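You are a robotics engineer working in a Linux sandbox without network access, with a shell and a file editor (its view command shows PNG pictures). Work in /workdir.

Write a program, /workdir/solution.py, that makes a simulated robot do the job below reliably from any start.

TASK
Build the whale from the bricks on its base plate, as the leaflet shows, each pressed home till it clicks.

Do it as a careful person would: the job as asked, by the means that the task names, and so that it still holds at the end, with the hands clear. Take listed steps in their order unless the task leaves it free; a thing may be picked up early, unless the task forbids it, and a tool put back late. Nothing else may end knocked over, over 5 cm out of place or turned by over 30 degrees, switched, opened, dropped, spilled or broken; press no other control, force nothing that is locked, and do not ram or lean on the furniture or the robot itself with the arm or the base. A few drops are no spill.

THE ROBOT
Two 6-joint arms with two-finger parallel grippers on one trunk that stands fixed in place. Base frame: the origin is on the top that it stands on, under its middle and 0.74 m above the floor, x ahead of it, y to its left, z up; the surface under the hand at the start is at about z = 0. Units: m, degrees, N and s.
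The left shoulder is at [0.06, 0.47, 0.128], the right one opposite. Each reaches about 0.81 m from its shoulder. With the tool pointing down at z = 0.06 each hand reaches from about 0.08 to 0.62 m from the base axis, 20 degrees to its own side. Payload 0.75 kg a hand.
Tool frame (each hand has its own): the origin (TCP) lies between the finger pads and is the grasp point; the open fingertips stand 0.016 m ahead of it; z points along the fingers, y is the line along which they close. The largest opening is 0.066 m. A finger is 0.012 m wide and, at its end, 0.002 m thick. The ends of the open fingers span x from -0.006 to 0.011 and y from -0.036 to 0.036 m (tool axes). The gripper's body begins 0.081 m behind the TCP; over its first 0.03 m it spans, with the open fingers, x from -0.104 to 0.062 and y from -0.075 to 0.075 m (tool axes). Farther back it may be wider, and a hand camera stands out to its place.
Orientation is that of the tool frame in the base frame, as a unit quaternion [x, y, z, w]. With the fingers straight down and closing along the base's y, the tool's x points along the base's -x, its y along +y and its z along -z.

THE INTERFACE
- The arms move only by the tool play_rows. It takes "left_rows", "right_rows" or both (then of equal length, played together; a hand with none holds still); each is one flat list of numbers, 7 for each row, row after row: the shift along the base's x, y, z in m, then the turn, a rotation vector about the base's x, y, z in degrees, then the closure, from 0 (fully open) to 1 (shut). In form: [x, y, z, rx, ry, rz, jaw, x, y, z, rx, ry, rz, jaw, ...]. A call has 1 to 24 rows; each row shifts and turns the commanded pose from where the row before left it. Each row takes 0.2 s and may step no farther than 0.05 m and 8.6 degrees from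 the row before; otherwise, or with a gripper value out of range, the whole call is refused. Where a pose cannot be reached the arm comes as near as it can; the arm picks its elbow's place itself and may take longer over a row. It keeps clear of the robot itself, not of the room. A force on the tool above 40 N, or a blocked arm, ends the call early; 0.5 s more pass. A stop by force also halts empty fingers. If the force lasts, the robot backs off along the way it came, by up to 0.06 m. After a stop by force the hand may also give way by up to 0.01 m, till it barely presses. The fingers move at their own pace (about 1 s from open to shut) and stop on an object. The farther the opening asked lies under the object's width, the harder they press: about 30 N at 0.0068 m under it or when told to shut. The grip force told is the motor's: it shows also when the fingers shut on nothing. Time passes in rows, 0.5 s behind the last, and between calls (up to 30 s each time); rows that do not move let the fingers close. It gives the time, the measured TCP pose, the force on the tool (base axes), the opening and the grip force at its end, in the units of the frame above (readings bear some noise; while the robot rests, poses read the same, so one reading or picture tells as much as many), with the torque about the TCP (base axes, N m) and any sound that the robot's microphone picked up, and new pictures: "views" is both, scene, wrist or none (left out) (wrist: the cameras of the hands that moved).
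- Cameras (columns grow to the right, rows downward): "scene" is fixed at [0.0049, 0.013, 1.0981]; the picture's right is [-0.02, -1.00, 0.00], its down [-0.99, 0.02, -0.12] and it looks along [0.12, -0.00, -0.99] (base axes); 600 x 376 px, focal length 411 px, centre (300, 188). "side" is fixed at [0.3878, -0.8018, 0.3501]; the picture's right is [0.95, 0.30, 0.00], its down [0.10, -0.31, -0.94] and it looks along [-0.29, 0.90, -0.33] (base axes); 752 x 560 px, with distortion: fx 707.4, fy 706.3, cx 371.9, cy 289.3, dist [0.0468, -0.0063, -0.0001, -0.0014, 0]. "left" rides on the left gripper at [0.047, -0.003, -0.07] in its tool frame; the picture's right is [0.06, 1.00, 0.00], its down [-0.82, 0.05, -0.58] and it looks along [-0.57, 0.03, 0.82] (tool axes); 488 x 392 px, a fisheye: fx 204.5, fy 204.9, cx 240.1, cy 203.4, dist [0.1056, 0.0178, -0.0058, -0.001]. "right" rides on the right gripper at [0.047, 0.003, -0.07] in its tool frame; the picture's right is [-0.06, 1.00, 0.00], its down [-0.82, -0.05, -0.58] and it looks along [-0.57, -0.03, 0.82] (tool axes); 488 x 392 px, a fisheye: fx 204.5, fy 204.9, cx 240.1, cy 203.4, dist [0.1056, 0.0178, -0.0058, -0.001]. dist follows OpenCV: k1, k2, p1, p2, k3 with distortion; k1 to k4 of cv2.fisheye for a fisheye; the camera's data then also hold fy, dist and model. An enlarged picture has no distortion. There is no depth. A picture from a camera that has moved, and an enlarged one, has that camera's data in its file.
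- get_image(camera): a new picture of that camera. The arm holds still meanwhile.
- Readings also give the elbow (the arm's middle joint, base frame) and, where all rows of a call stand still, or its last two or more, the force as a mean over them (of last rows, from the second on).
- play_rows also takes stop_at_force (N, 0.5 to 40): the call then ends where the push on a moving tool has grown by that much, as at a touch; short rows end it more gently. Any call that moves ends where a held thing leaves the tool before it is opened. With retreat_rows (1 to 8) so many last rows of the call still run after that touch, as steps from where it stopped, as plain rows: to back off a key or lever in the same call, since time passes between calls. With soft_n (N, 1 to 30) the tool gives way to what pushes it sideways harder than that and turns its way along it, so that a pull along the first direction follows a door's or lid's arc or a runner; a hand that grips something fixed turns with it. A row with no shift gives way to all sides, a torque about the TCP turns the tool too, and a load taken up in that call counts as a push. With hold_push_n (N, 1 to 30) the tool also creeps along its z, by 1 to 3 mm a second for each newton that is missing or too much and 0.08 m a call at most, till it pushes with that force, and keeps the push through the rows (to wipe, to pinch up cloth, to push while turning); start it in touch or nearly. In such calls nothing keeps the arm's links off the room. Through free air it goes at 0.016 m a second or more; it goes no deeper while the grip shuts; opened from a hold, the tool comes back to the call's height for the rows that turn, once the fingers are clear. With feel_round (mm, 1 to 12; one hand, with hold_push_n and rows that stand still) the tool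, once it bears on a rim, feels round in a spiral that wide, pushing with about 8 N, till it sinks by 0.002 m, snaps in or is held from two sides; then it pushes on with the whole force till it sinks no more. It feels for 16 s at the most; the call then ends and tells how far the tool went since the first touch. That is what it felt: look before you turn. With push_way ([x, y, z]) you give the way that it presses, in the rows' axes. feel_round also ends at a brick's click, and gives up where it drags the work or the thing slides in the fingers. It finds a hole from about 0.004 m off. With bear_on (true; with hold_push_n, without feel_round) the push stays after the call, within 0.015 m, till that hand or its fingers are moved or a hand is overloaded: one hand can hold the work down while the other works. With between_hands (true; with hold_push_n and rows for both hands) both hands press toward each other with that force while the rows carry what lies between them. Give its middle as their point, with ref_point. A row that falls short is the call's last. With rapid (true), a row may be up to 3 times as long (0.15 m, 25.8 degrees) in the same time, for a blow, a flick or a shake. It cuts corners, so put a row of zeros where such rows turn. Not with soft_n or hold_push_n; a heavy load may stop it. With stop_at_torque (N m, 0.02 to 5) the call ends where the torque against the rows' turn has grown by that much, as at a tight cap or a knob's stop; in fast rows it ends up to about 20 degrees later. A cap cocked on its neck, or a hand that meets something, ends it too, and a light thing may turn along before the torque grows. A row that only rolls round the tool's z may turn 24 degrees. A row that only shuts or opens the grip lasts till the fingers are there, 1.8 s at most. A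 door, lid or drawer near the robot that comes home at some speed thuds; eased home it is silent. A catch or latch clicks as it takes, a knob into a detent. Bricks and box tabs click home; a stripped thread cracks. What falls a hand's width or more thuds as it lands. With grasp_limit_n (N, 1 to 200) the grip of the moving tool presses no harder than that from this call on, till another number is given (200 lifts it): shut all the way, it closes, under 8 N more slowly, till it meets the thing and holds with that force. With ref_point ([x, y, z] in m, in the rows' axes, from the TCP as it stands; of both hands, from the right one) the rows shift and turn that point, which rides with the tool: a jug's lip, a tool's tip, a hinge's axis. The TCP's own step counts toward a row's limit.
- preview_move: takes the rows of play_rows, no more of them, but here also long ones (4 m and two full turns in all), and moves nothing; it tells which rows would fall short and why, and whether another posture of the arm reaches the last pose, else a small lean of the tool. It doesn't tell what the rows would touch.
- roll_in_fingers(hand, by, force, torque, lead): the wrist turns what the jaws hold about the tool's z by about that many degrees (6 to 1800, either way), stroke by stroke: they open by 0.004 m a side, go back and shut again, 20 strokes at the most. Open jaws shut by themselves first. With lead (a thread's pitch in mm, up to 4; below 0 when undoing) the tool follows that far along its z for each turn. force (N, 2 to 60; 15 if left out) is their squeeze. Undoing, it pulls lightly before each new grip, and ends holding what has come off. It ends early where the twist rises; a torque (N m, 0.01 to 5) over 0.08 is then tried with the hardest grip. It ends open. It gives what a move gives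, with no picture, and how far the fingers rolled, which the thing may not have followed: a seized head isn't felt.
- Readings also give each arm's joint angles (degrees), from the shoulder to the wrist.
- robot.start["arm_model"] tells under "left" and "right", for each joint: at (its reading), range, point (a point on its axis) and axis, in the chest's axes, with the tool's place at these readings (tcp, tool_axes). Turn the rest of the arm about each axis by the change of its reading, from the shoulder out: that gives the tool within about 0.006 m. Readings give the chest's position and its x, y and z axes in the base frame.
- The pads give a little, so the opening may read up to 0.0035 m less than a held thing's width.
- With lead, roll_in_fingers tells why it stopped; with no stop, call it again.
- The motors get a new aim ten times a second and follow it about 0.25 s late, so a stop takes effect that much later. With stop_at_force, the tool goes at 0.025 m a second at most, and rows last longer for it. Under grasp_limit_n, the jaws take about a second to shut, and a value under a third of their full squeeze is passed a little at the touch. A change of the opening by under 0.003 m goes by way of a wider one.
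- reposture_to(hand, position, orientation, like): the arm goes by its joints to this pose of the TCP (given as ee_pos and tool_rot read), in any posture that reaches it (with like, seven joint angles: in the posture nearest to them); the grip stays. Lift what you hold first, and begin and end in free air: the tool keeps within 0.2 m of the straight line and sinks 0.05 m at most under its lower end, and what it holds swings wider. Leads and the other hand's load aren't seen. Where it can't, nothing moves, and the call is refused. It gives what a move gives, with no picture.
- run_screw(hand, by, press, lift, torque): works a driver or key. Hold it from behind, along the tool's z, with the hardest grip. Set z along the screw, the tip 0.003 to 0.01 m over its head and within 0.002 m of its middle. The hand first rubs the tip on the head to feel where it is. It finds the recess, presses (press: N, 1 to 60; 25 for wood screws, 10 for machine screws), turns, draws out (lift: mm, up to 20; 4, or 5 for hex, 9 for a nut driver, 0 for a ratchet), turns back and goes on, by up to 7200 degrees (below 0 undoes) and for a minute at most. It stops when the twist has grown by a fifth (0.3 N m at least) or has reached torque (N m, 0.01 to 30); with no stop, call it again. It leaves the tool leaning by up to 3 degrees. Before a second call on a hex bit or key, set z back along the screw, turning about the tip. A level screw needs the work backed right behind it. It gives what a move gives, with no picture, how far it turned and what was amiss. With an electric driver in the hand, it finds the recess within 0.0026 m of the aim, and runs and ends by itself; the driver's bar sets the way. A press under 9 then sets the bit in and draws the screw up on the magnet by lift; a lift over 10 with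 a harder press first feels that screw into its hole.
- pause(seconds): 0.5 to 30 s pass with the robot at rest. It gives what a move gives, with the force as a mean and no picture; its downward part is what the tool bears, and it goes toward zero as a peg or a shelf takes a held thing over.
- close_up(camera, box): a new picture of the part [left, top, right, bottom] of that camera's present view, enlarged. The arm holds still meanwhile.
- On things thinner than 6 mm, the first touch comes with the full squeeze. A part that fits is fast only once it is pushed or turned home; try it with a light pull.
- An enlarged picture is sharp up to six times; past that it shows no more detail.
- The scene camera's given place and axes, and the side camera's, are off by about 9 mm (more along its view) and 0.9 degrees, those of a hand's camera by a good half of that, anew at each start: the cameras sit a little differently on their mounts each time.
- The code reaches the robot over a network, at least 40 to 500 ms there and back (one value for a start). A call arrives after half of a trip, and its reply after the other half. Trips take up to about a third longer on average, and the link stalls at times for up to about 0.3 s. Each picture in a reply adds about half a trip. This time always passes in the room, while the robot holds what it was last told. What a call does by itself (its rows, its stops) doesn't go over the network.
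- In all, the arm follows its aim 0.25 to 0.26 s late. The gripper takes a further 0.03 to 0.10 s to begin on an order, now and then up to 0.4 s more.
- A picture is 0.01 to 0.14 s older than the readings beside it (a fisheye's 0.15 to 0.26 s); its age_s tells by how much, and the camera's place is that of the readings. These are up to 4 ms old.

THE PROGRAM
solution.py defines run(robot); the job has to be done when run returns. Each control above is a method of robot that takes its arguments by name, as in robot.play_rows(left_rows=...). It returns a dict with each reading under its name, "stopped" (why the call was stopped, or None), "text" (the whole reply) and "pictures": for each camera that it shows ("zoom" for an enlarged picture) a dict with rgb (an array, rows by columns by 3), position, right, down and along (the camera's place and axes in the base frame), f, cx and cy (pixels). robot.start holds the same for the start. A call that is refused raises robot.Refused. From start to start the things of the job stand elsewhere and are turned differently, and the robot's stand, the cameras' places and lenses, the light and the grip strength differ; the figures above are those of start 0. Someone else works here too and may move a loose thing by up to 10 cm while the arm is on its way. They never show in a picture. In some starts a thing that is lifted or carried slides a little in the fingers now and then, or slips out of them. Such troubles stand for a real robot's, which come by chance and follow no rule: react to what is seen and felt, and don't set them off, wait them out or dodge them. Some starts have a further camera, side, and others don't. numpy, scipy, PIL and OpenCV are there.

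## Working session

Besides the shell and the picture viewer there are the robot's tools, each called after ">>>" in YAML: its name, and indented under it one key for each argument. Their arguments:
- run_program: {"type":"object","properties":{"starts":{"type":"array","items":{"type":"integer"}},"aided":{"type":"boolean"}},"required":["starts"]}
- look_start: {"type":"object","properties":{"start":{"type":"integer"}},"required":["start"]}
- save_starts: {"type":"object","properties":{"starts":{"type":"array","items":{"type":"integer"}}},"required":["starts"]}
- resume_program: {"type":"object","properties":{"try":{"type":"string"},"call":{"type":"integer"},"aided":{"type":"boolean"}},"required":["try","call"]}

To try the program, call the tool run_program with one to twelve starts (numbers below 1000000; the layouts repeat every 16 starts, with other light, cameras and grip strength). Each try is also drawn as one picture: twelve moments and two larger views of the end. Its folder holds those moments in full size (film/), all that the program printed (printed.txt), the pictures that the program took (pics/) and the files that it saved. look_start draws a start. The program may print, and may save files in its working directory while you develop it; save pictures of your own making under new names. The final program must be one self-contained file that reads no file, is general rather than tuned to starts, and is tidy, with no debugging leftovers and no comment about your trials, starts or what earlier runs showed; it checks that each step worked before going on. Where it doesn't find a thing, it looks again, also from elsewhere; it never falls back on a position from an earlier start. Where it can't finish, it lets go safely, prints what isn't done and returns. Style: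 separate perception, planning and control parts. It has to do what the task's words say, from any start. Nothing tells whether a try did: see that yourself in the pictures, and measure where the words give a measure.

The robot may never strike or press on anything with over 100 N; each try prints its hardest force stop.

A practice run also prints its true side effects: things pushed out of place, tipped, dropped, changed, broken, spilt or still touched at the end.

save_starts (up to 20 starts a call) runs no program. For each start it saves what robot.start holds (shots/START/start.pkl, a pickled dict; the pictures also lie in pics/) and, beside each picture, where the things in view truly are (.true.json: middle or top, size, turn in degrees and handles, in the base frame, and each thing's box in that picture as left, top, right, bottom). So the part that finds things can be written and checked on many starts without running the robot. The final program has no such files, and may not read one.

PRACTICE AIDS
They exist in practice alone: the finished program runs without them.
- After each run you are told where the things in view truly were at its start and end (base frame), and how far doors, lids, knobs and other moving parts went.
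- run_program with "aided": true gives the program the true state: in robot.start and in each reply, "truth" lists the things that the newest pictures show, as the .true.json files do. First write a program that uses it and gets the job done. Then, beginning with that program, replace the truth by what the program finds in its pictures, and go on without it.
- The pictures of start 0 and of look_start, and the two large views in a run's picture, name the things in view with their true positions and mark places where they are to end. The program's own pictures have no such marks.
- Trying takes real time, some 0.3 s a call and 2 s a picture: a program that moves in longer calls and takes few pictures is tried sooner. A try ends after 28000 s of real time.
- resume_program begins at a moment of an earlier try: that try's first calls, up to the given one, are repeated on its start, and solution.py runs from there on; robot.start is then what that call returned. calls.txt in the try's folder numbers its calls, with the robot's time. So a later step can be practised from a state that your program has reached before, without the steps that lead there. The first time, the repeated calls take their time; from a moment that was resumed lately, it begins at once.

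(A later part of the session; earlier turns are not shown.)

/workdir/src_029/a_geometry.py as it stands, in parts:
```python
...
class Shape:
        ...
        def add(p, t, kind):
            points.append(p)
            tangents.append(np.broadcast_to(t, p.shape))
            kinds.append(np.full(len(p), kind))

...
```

```bash
cd /workdir && cat src/b_fit.py src/c_hand.py; sed -n '1,/^class Ground/p' src/d_scan.py
```

```text
# =============================================================================
# Perception: pictures and the fit of a known form to their edges
# =============================================================================

class Picture:
    """A picture with its camera. `frame` is the camera's pose (right, down, along) in the base frame."""

    def __init__(self, data):
        self.rgb = np.ascontiguousarray(data["rgb"])
        self.frame = pose(data["position"], Rotation.from_matrix(
            np.c_[data["right"], data["down"], data["along"]]).as_matrix())
        self.focal = np.array([data["f"], data.get("fy", data["f"])], float)
        self.centre = np.array([data["cx"], data["cy"]], float) - PIXEL_CENTRE
        self.size = np.array(self.rgb.shape[1::-1])
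        self.model, self.dist = data.get("model"), data.get("dist")
        self._gradients = {}

    def project(self, points):
        """Pixels of points given in the camera's frame."""
        points = np.asarray(points, float)
        xy, z = points[..., :2], points[..., 2:]
        if self.model == "fisheye":
            radius = np.maximum(np.linalg.norm(xy, axis=-1, keepdims=True), 1e-9)
            angle = np.minimum(np.arctan2(radius, z), 1.5)
            flat = xy / radius * angle * np.polyval([*self.dist[::-1], 1], angle ** 2)
        else:
            flat = xy / np.maximum(z, 1e-3)
            if self.model == "radial":
                square = np.minimum((flat ** 2).sum(-1, keepdims=True), 2)
                flat = flat * (1 + self.dist[0] * square + self.dist[1] * square ** 2)
        return flat * self.focal + self.centre

    def contains(self, pixels, border=2):
        return ((pixels >= border) & (pixels <= self.size - 1 - border)).all(-1)

    def gradients(self, blur):
        """Gradients along x and y of the three colours, on a scale where shade and light count alike."""
        if blur not in self._gradients:
            tone = np.log(cv2.GaussianBlur(self.rgb.astype(np.float32), (0, 0), blur) + 12)
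            self._gradients[blur] = [cv2.Sobel(tone, cv2.CV_32F, *d, scale=blur / 8) for d in ((1, 0), (0, 1))]
        return self._gradients[blur]


PIXEL_CENTRE = 0.5
WEAK_EDGE = 0.025


def sample(image, pixels):
    pixels = np.asarray(pixels, np.float32)
    return cv2.remap(image, pixels[..., 0], pixels[..., 1], cv2.INTER_LINEAR, borderMode=cv2.BORDER_REPLICATE)


class Fit:
    """Where a body lies in a camera's frame, and how well its edges bear that out."""

    def __init__(self, place, score=0.0, count=0, information=None, kind_scores=(0, 0, 0)):
        self.pose, self.score, self.count = place, score, count
        self.information, self.kind_scores = information, kind_scores
        self.rivalled = False


def visible_edges(picture, body, place, hidden, spacing):
    points, tangents, kinds = body.edges(inverse(place)[:3, 3], spacing)
    seen = apply(place, points)
    keep = picture.contains(picture.project(seen), 3)
    if hidden is not None:
        keep[keep] = ~hidden(seen[keep])
    return points[keep], tangents[keep], kinds[keep]


def edge_candidates(picture, pixels, normals, reach, blur):
    """Along each normal: the offsets of the picture's edges and how much each one counts."""
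    steps = np.arange(-np.ceil(reach) - 1, np.ceil(reach) + 1.01, 0.5 if reach < 5 else 1.0)
    grid = pixels[:, None] + steps[:, None] * normals[:, None]
    gx, gy = (sample(g, grid) for g in picture.gradients(blur))
    nx, ny = normals[:, None, :1].astype(np.float32), normals[:, None, 1:].astype(np.float32)
    across = np.sqrt(((gx * nx + gy * ny) ** 2).sum(2))
    along = np.sqrt(((gx * ny - gy * nx) ** 2).sum(2))
    left, middle, right = across[:, :-2], across[:, 1:-1], across[:, 2:]
    peak = (middle > left) & (middle >= right)
    shift = 0.5 * (left - right) / np.minimum(left + right - 2 * middle, -1e-9)
    clean = np.maximum(middle - 1.5 * along[:, 1:-1], 0)
    strength = np.where(peak, clean ** 2 / (clean ** 2 + WEAK_EDGE ** 2), 0)
    strength *= np.sqrt(middle / (across.max(1, keepdims=True) + 1e-9))
    return steps[1:-1] + np.clip(shift, -1, 1) * (steps[1] - steps[0]), strength


def fit_edges(picture, body, place, spread, hidden=None, prior=None, widths=(1.2, 0.6, 0.3, 0.15), spacing=1.2):
    """Pull the body's pose (camera frame) onto the picture's edges, searching ever narrower (widths in mm).

    `spread` is the 6x6 information of the prior pose; `hidden` tells which points other things cover.
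    """
    prior = place if prior is None else prior
    scale = picture.focal[0] / np.linalg.norm(place[:3, 3]) * MM
    for width in widths:
        sigma = max(width * scale, 0.6)
        points, tangents, kinds = visible_edges(picture, body, place, hidden, spacing * MM)
        if len(points) < 20:
            return Fit(place)
        seen = apply(place, points)
        pixels = picture.project(seen)
        normals = unit(picture.project(seen + 1e-4 * tangents @ place[:3, :3].T) - pixels) @ [[0, 1], [-1, 0]]
        offsets, strength = edge_candidates(picture, pixels, normals, 3 * sigma, 1.0 if sigma < 2.5 else 1.5)
        slope = np.stack([((picture.project(seen + 1e-5 * axis) - pixels) * normals).sum(1) / 1e-5
                          for axis in np.eye(3)], 1)
        jacobian = np.c_[slope, np.cross(seen - place[:3, 3], slope)]
        moved, away = np.zeros(6), difference(place, prior)
        for _ in range(10):
            miss = offsets - (jacobian @ moved)[:, None]
            match = strength * np.exp(-0.5 * (miss / sigma) ** 2)
            share = match / (match.sum(1, keepdims=True) + 0.25)
            weight = 1 / (2.0 * sigma) ** 2
            information = weight * (jacobian.T * share.sum(1)) @ jacobian
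            moved += np.linalg.solve(information + spread,
                                     weight * jacobian.T @ (share * miss).sum(1) - spread @ (away + moved))
        place = nudged(place, moved)
    best = match.max(1)
    kind_scores = [best[kinds == k].mean() if (kinds == k).any() else 0.0 for k in range(3)]
    return Fit(place, best.mean(), len(best), information, kind_scores)


def information_of(shift, turn, axes=np.eye(3)):
    """Information matrix of a pose known within `shift` and `turn` along and about the given axes."""
    out = np.zeros((6, 6))
    out[:3, :3] = (axes / np.broadcast_to(shift, 3) ** 2) @ axes.T
    out[3:, 3:] = (axes / np.broadcast_to(turn, 3) ** 2) @ axes.T
    return out


def direction_field(image):
    """Edge directions of a picture as a two-channel field, alike for either polarity."""
    tone = np.log(cv2.GaussianBlur(image.astype(np.float32), (0, 0), 0.8) + 12)
    gx, gy = (cv2.Sobel(tone, cv2.CV_32F, *d, scale=1 / 8) for d in ((1, 0), (0, 1)))
    xx, yy, xy = (gx * gx).sum(2), (gy * gy).sum(2), (gx * gy).sum(2)
    norm = xx + yy + (2 * WEAK_EDGE) ** 2
    return np.dstack([(xx - yy) / norm, 2 * xy / norm])


def search_edges(picture, body, place, level, reach, yaws, lifts=(0.0,), hidden=None, cell=0.6 * MM, keep=3):
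    """Best poses of the body, slid up to `reach` in its plane, turned by `yaws` and raised by `lifts`.

    The picture is laid out on the plane `level` above the body's foot and matched with the body's edges.
    """
    eye = inverse(place)[:3, 3]
    radius = 1.1 * np.linalg.norm(body.corners()[:, :2], axis=1).max() + 8 * MM
    inner, slide = int(radius / cell), int(reach / cell)
    axis = np.arange(-inner - slide, inner + slide + 1) * cell
    ground = apply(place, np.dstack([*np.meshgrid(axis, axis), np.full((len(axis),) * 2, level)]))
    pixels = picture.project(ground)
    scale = picture.focal[0] / np.linalg.norm(place[:3, 3]) * cell
    source = cv2.GaussianBlur(picture.rgb, (0, 0), 0.35 * scale) if scale > 1.5 else picture.rgb
    field = direction_field(sample(source, pixels))
    valid = picture.contains(pixels)
    if hidden is not None:
        coarse = ground[::3, ::3]
        covered = hidden(coarse.reshape(-1, 3)).reshape(coarse.shape[:2])
        valid &= ~np.repeat(np.repeat(covered, 3, 0), 3, 1)[:len(axis), :len(axis)]
    field = cv2.GaussianBlur(field * valid[..., None], (0, 0), 0.7)
    found = []
    for yaw in yaws:
        turn = flat_pose(0, 0, 0, yaw)
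        points, tangents, _ = body.edges(apply(inverse(turn), eye), 1.5 * cell)
        for lift in lifts:
            raised = unit(eye) * lift
            a, b = (apply(turn, p) + raised - eye for p in (points, points + 1e-4 * tangents))
            a, b = (eye[:2] + v[:, :2] * (level - eye[2]) / v[:, 2:] for v in (a, b))
            t = unit(b - a)
            index = np.clip(np.round(a / cell).astype(int) + inner, 0, 2 * inner)
            template = np.zeros((2 * inner + 1, 2 * inner + 1, 2), np.float32)
            np.add.at(template, (index[:, 1], index[:, 0]),
                      np.c_[t[:, 1] ** 2 - t[:, 0] ** 2, -2 * t[:, 0] * t[:, 1]] / len(a))
            scores = cv2.matchTemplate(field, template, cv2.TM_CCORR)
            for _ in range(min(keep, 2)):
                _, score, _, at = cv2.minMaxLoc(scores)
                shift = np.r_[(np.array(at) - slide) * cell, 0] * (1 - raised[2] / (eye[2] - level))
                found.append((score, place @ pose(shift + raised) @ turn))
                cv2.circle(scores, at, int(4 * MM / cell), -1.0, -1)
    found.sort(key=lambda item: -item[0])
    return found[:keep]


# =============================================================================
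# Perception: the robot's own fingers, and where its hands truly are
# =============================================================================

OPEN_WIDTH = 66 * MM
TIP_AHEAD = 16 * MM
TIP_HALF = 4.9 * MM
TIP_THICK = 1.8 * MM
TAPER_FAR, TAPER_NEAR, TAPER_IN, TAPER_OUT = 0.363, 0.2, 0.102, 0.445


class Fingers:
    """The two tapered fingers at one opening. Origin: between their tips; axes: the tool's."""

    def __init__(self, opening):
        self.gap = opening / 2

    def edges(self, eye, spacing):
        near, far = np.array([TIP_HALF, self.gap, 0]), np.array([-TIP_HALF, self.gap, 0])
        outer = near + (0, TIP_THICK, 0)
        lines = [(near, far), (far, far + 30 * MM * np.array([-TAPER_FAR, TAPER_IN, -1])),
                 (outer, outer + 20 * MM * np.array([TAPER_NEAR, TAPER_OUT, -1]))]
        lines += [(p * (1, -1, 1), q * (1, -1, 1)) for p, q in lines]
        share = np.linspace(0.1, 0.9, 24)[:, None]
        points = np.concatenate([p + share * (q - p) for p, q in lines])
        tangents = np.repeat([unit(q - p) for p, q in lines], len(share), 0)
        return points, tangents, np.zeros(len(points), int)

    def hides(self, eye, points, margin=0.5 * MM):
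        planes = np.array([(0, 0, 1, 0), (0, -1, -TAPER_IN, -self.gap), (0, 1, TAPER_OUT, self.gap + TIP_THICK),
                           (-1, 0, TAPER_FAR, TIP_HALF), (1, 0, TAPER_NEAR, TIP_HALF)], float)
        return (convex_hides(planes, eye, points, margin)
                | convex_hides(planes * (1, -1, 1, 1), eye, points, margin))


def cover(*things):
    """A test of which points (camera frame) are hidden by any of the (body, pose in camera frame, margin)."""
    def hidden(points):
        out = np.zeros(len(points), bool)
        for body, place, margin in things:
            back = inverse(place)
            out[~out] = body.hides(back[:3, 3], apply(back, points[~out]), margin)
        return out
    return hidden


def find_fingertips(pictures, expected):
    """Pose of the fingertips in a hand camera's frame, from (picture, opening) pairs, and the fit's score."""
    picture, opening = pictures[-1]
    points, tangents, _ = Fingers(opening).edges(None, None)
    starts = []
    for shift in itertools.product(np.arange(-16, 17, 1.0), np.arange(-16, 17, 1.0), (-10, -5, 0, 5, 10)):
        starts.append(np.array(shift) * MM)
    starts = np.array(starts)
    total = np.zeros(len(starts))
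    for picture, opening in pictures:
        points, tangents, _ = (v[::3] for v in Fingers(opening).edges(None, None))
        seen = apply(expected, points)
        normals = unit(picture.project(seen + 1e-4 * tangents @ expected[:3, :3].T)
                       - picture.project(seen)) @ [[0, 1], [-1, 0]]
        pixels = picture.project(seen + starts[:, None])
        gx, gy = (sample(g.sum(2), pixels) for g in picture.gradients(3.0))
        total += np.minimum(np.abs(gx * normals[:, 0] + gy * normals[:, 1]), 0.6).mean(1)
    place = pose(starts[total.argmax()]) @ expected
    loose = information_of(8 * MM, 0.4 * DEG)
    for widths in ((1.5, 0.8), (0.5, 0.3), (0.2,)):
        fits = [fit_edges(picture, Fingers(opening), place, loose, widths=widths) for picture, opening in pictures]
        fits = [f for f in fits if f.information is not None]
        turned = np.r_[np.zeros(3), difference(expected, place)[3:]]
        step = np.linalg.solve(loose + sum(f.information for f in fits),
                               loose @ turned + sum(f.information @ difference(f.pose, place) for f in fits))
        place = nudged(place, step)
    return place, np.mean([f.score for f in fits])


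class Chain:
    """An arm's kinematics as the robot reports them; the end of the chain lies between the fingertips."""

    JOINTS = [0, 1, 3, 4, 5, 6]

    def __init__(self, start, side):
        model = start["arm_model"][side]
        chest = pose(start["chest position"], Rotation.from_matrix(np.array(start["chest axes"]).T).as_matrix())
        self.home = np.array(model["at"])[self.JOINTS] * DEG
        self.limits = np.array(model["range"])[self.JOINTS] * DEG
        self.points = apply(chest, np.array(model["point"])[self.JOINTS])
        self.axes = unit(np.array(model["axis"])[self.JOINTS] @ chest[:3, :3].T)
        self.tool = chest @ pose(model["tcp"], Rotation.from_matrix(np.array(model["tool_axes"]).T).as_matrix())
        self.shoulder = self.points[1]

    def forward(self, joints):
        """The fingertips' pose and its Jacobian."""
        carried, axes, points = np.eye(4), [], []
        for axis, point, angle in zip(self.axes, self.points, joints - self.home):
            axes.append(carried[:3, :3] @ axis)
            points.append(apply(carried, point))
            turn = rot(axis * angle)
            carried = carried @ pose(point - turn @ point, turn)
        tips = carried @ self.tool @ TCP_TO_TIPS
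        return tips, np.r_[np.cross(axes, tips[:3, 3] - points).T, np.transpose(axes)]

    def solve(self, target, joints):
        """Joint angles near the given ones that bring the fingertips to the target, and the distance left."""
        joints = np.array(joints, float)
        for _ in range(40):
            tips, jacobian = self.forward(joints)
            miss = difference(target, tips)
            if np.abs(miss).max() < 1e-6:
                break
            step = np.linalg.solve(jacobian.T @ jacobian + 1e-5 * np.eye(6), jacobian.T @ miss)
            joints += step * min(1.0, 0.4 / np.abs(step).max())
        return joints, np.linalg.norm(miss[:3])


TCP_TO_TIPS = pose((0, 0, TIP_AHEAD))


class Calibration:
    """Offsets of an arm's joint readings, learnt from its camera's looks at things that lie flat.

    Such looks tell nothing of the first joint, which turns the whole arm; its offset is left as it is set.
    """

    OFFSET_SPREAD = np.array([0.7, 0.7, 1.0, 3.0, 3.0, 3.0]) * DEG
    LOOK_SPREAD = np.array([1 * MM, 1 * MM, 1.5 * MM, 0.5 * DEG, 0.5 * DEG, 0.7 * DEG])

    def __init__(self, chain):
        self.chain = chain
        self.offsets = np.zeros(6)
        self.tracks = {}

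    def add(self, track, joints, seen, floor=None):
        """A thing was seen at `seen` from the fingertips; looks of one track show it at one place."""
        self.tracks.setdefault(track, []).append((joints, seen, floor))
        for _ in range(2):
            self._improve()

    def _improve(self):
        normal = np.diag(self.OFFSET_SPREAD ** -2)
        pull = -normal @ (self.offsets * (0, 1, 1, 1, 1, 1))
        for looks in list(self.tracks.values())[-30:]:
            rows, misses, anchor = [], [], None
            for joints, seen, floor in looks[-4:]:
                tips, jacobian = self.chain.forward(joints + self.offsets)
                thing = tips @ seen
                if anchor is None:
                    anchor = flat_pose(*thing[:2, 3], thing[2, 3] if floor is None else floor, yaw_of(thing))
                jacobian[:3] += np.cross(jacobian[3:].T, thing[:3, 3] - tips[:3, 3]).T
                free = np.eye(6)[:, [0, 1, 5] if floor is not None else [0, 1, 2, 5]]
                miss = difference(anchor, thing)
                miss[5] = wrap(miss[5], np.pi / 2)
                weight = 1 / self.LOOK_SPREAD
                rows.append((jacobian * weight[:, None], free * weight[:, None]))
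                misses.append(miss * weight)
            width = min(free.shape[1] for _, free in rows)
            if any(free.shape[1] != width for _, free in rows):
                continue
            jacobian, free = (np.concatenate(x) for x in zip(*rows))
            keep = np.eye(len(free)) - free @ np.linalg.pinv(free)
            jacobian, miss = keep @ jacobian, keep @ np.concatenate(misses)
            trust = 1 / (1 + (miss / 3) ** 2) if len(self.tracks) > 2 else np.ones(len(miss))
            normal += (jacobian.T * trust) @ jacobian
            pull += (jacobian.T * trust) @ miss
        self.offsets = self.offsets + np.linalg.solve(normal, pull)


# =============================================================================
# Perception: finding the board, the base plate and the loose parts in a picture
# =============================================================================

WORK_AREA = np.array([[-0.1, -0.56], [0.56, 0.66]])
GROUND_LEVEL = 15 * MM
LEAST_PATCH = 300 * MM ** 2
FAIR_FIT = 0.42


# Colours as log(red/green), log(blue/green) and log brightness, each relative to the wood and the board.
# Every colour runs from how it looks in shade to how it looks in glare.
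COLOURS = {
    "white": [(-0.15, 0.25, 0.15), (-0.13, 0.25, 0.7)],
    "grey": [(-0.2, 0.3, -0.5), (-0.2, 0.3, -0.1), (-0.17, 0.3, 0.1)],
    "red": [(1.3, 0.25, -0.9), (0.65, 0.25, -0.3), (0.1, 0.22, 0.4)],
    "blue": [(-1.3, 1.2, -1.3), (-0.7, 1.0, -0.6), (-0.4, 0.8, -0.25), (-0.25, 0.48, 0.1)],
    "light blue": [(-0.8, 0.65, -0.3), (-0.5, 0.5, 0.1), (-0.32, 0.4, 0.45)],
}
COLOUR_SPREAD, SHADOW_SPREAD = np.array([0.1, 0.1, 0.25]), 0.65


def colour_distance(tints, colour):
    stops = np.array(COLOURS[colour])
    track = np.concatenate([np.linspace(p, q, 6) for p, q in zip(stops, stops[1:])])
    off = np.asarray(tints)[..., None, :] - track
    off[..., 2] *= np.where(off[..., 2] < 0, COLOUR_SPREAD[2] / SHADOW_SPREAD, 1)
    return np.linalg.norm(off / COLOUR_SPREAD, axis=-1).min(-1)


class Ground:
```

```bash
cd /workdir && cat > lint.py <<'E'
import ast,re,collections,glob
src=''.join(l for f in sorted(glob.glob('src/[a-y]_*.py')) for l in open(f) if not l.rstrip().endswith('#DBG'))
tree=ast.parse(src)
loads=collections.Counter()
for n in ast.walk(tree):
    if isinstance(n,ast.Name) and isinstance(n.ctx,ast.Load): loads[n.id]+=1
    if isinstance(n,ast.Attribute) and isinstance(n.ctx,ast.Load): loads[n.attr]+=1
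for n in ast.walk(tree):
    if isinstance(n,(ast.FunctionDef,ast.ClassDef)) and not loads[n.name] and n.name not in('__init__','run'): print('unused def',n.name)
    if isinstance(n,ast.Attribute) and isinstance(n.ctx,ast.Store) and not loads[n.attr]: print('unused attr',n.attr,n.lineno)
    if isinstance(n,ast.Name) and isinstance(n.ctx,ast.Store) and not loads[n.id] and n.id!='_': print('unused name',n.id,n.lineno)
    if isinstance(n,ast.FunctionDef):
        used={m.id for m in ast.walk(n) if isinstance(m,ast.Name) and isinstance(m.ctx,ast.Load)}
        for m in ast.walk(n):
            if isinstance(m,ast.Name) and isinstance(m.ctx,ast.Store) and m.id not in used and m.id!='_': print('unused local',n.name,m.id)
        for a in n.args.args:
            if a.arg not in used and a.arg!='self': print('unused arg',n.name,a.arg)
import builtins
defined=set(dir(builtins))|{'np','cv2','copy','itertools','Rotation'}
for n in ast.walk(tree):
    if isinstance(n,(ast.FunctionDef,ast.ClassDef)): defined.add(n.name)
    if isinstance(n,ast.Name) and isinstance(n.ctx,ast.Store): defined.add(n.id)
    if isinstance(n,ast.arg): defined.add(n.arg)
    if isinstance(n,ast.ExceptHandler) and n.name: defined.add(n.name)
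print('undefined',{n.id for n in ast.walk(tree) if isinstance(n,ast.Name) and n.id not in defined})
for f in sorted(glob.glob('src/[a-y]_*.py')):
    for i,l in enumerate(open(f),1):
        if len(l.rstrip())>120 and not l.rstrip().endswith('#DBG'): print(f[4:],i,len(l.rstrip()),l.strip()[:60])
print('no docstring:',[n.name for n in ast.walk(tree) if isinstance(n,(ast.FunctionDef,ast.ClassDef)) and not ast.get_docstring(n) and n.end_lineno-n.lineno>7 and n.name!='__init__'])
print(src.count('\n'),'lines')
E
python3 lint.py; grep -n "prior\b" src/*.py | grep -v "^src/b_fit" | cut -c1-120; grep -n "ring_round(" src/*.py | cut -c1-150
```

```text
unused arg edges eye
unused arg edges spacing
unused arg measure_base arm
unused attr hue 270
unused attr limits 575
undefined set()
d_scan.py 133 122 return fit.score - steady * min(np.linalg.norm(off[:3]) / (8
d_scan.py 186 124 strength = np.abs(gx * normals[..., 0] + gy * normals[..., 1
d_scan.py 221 121 starts = [start] + [max((grid @ best @ step for step in step
d_scan.py 286 128 fit = fit_standing(ground.picture, kind.body, place, shape.h
d_scan.py 308 126 for least, most, reach in ((0.62, 1.45, 8 * MM), (1.45, 6, 3
d_scan.py 383 124 found = search_edges(picture, body, inverse(picture.frame) @
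f_plan.py 123 123 return np.where((radius < self.NEAREST) | (outwards < -135 *
f_plan.py 166 123 """Plain grasps go across the part's middle. The odd ones le
f_plan.py 202 125 for across, lean, depth in itertools.product((place[:3, axis
f_plan.py 360 122 shifts = free_shifts(BASE_PLATE.shape, self.table.base, othe
f_plan.py 372 121 options += [(cost + self.strain(reach, tips) + self.strain(r
g_arm.py 130 121 self.aim = aims[-1] if pressing else self.joints + np.clip(0
h_build.py 403 125 spots = sorted(spots + [table.base[:3, 3], self.lost_at], ke
h_build.py 474 129 fit = fit_standing(picture, kind.body, place, kind.shape.hei
h_build.py 481 121 return upright(arm.learn_from(fit, floor=floor_at(table.boar
h_build.py 661 132 fit = fit_near(picture, kind, [back @ base @ step.seat @ pos
no docstring: ['run', 'edges', 'edges', '_improve', 'doubts', '_update', 'build']
2504 lines
src/a_geometry.py:180:def ring_round(shape, margin=0.0, spacing=6 * MM):
src/f_plan.py:223:    feet, shares = apply(place, ring_round(shape)), np.linspace(0.2, 1, 5)[:, None, None]
src/f_plan.py:323:        return self.low.room(np.r_[apply(place, ring_round(shape)), apply(place @ grip, hand_points(44 * MM))])
src/g_arm.py:79:        return np.r_[points, apply(self.held, np.r_[ring_round(self.load.shape), self.load.shape.corners])]
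```

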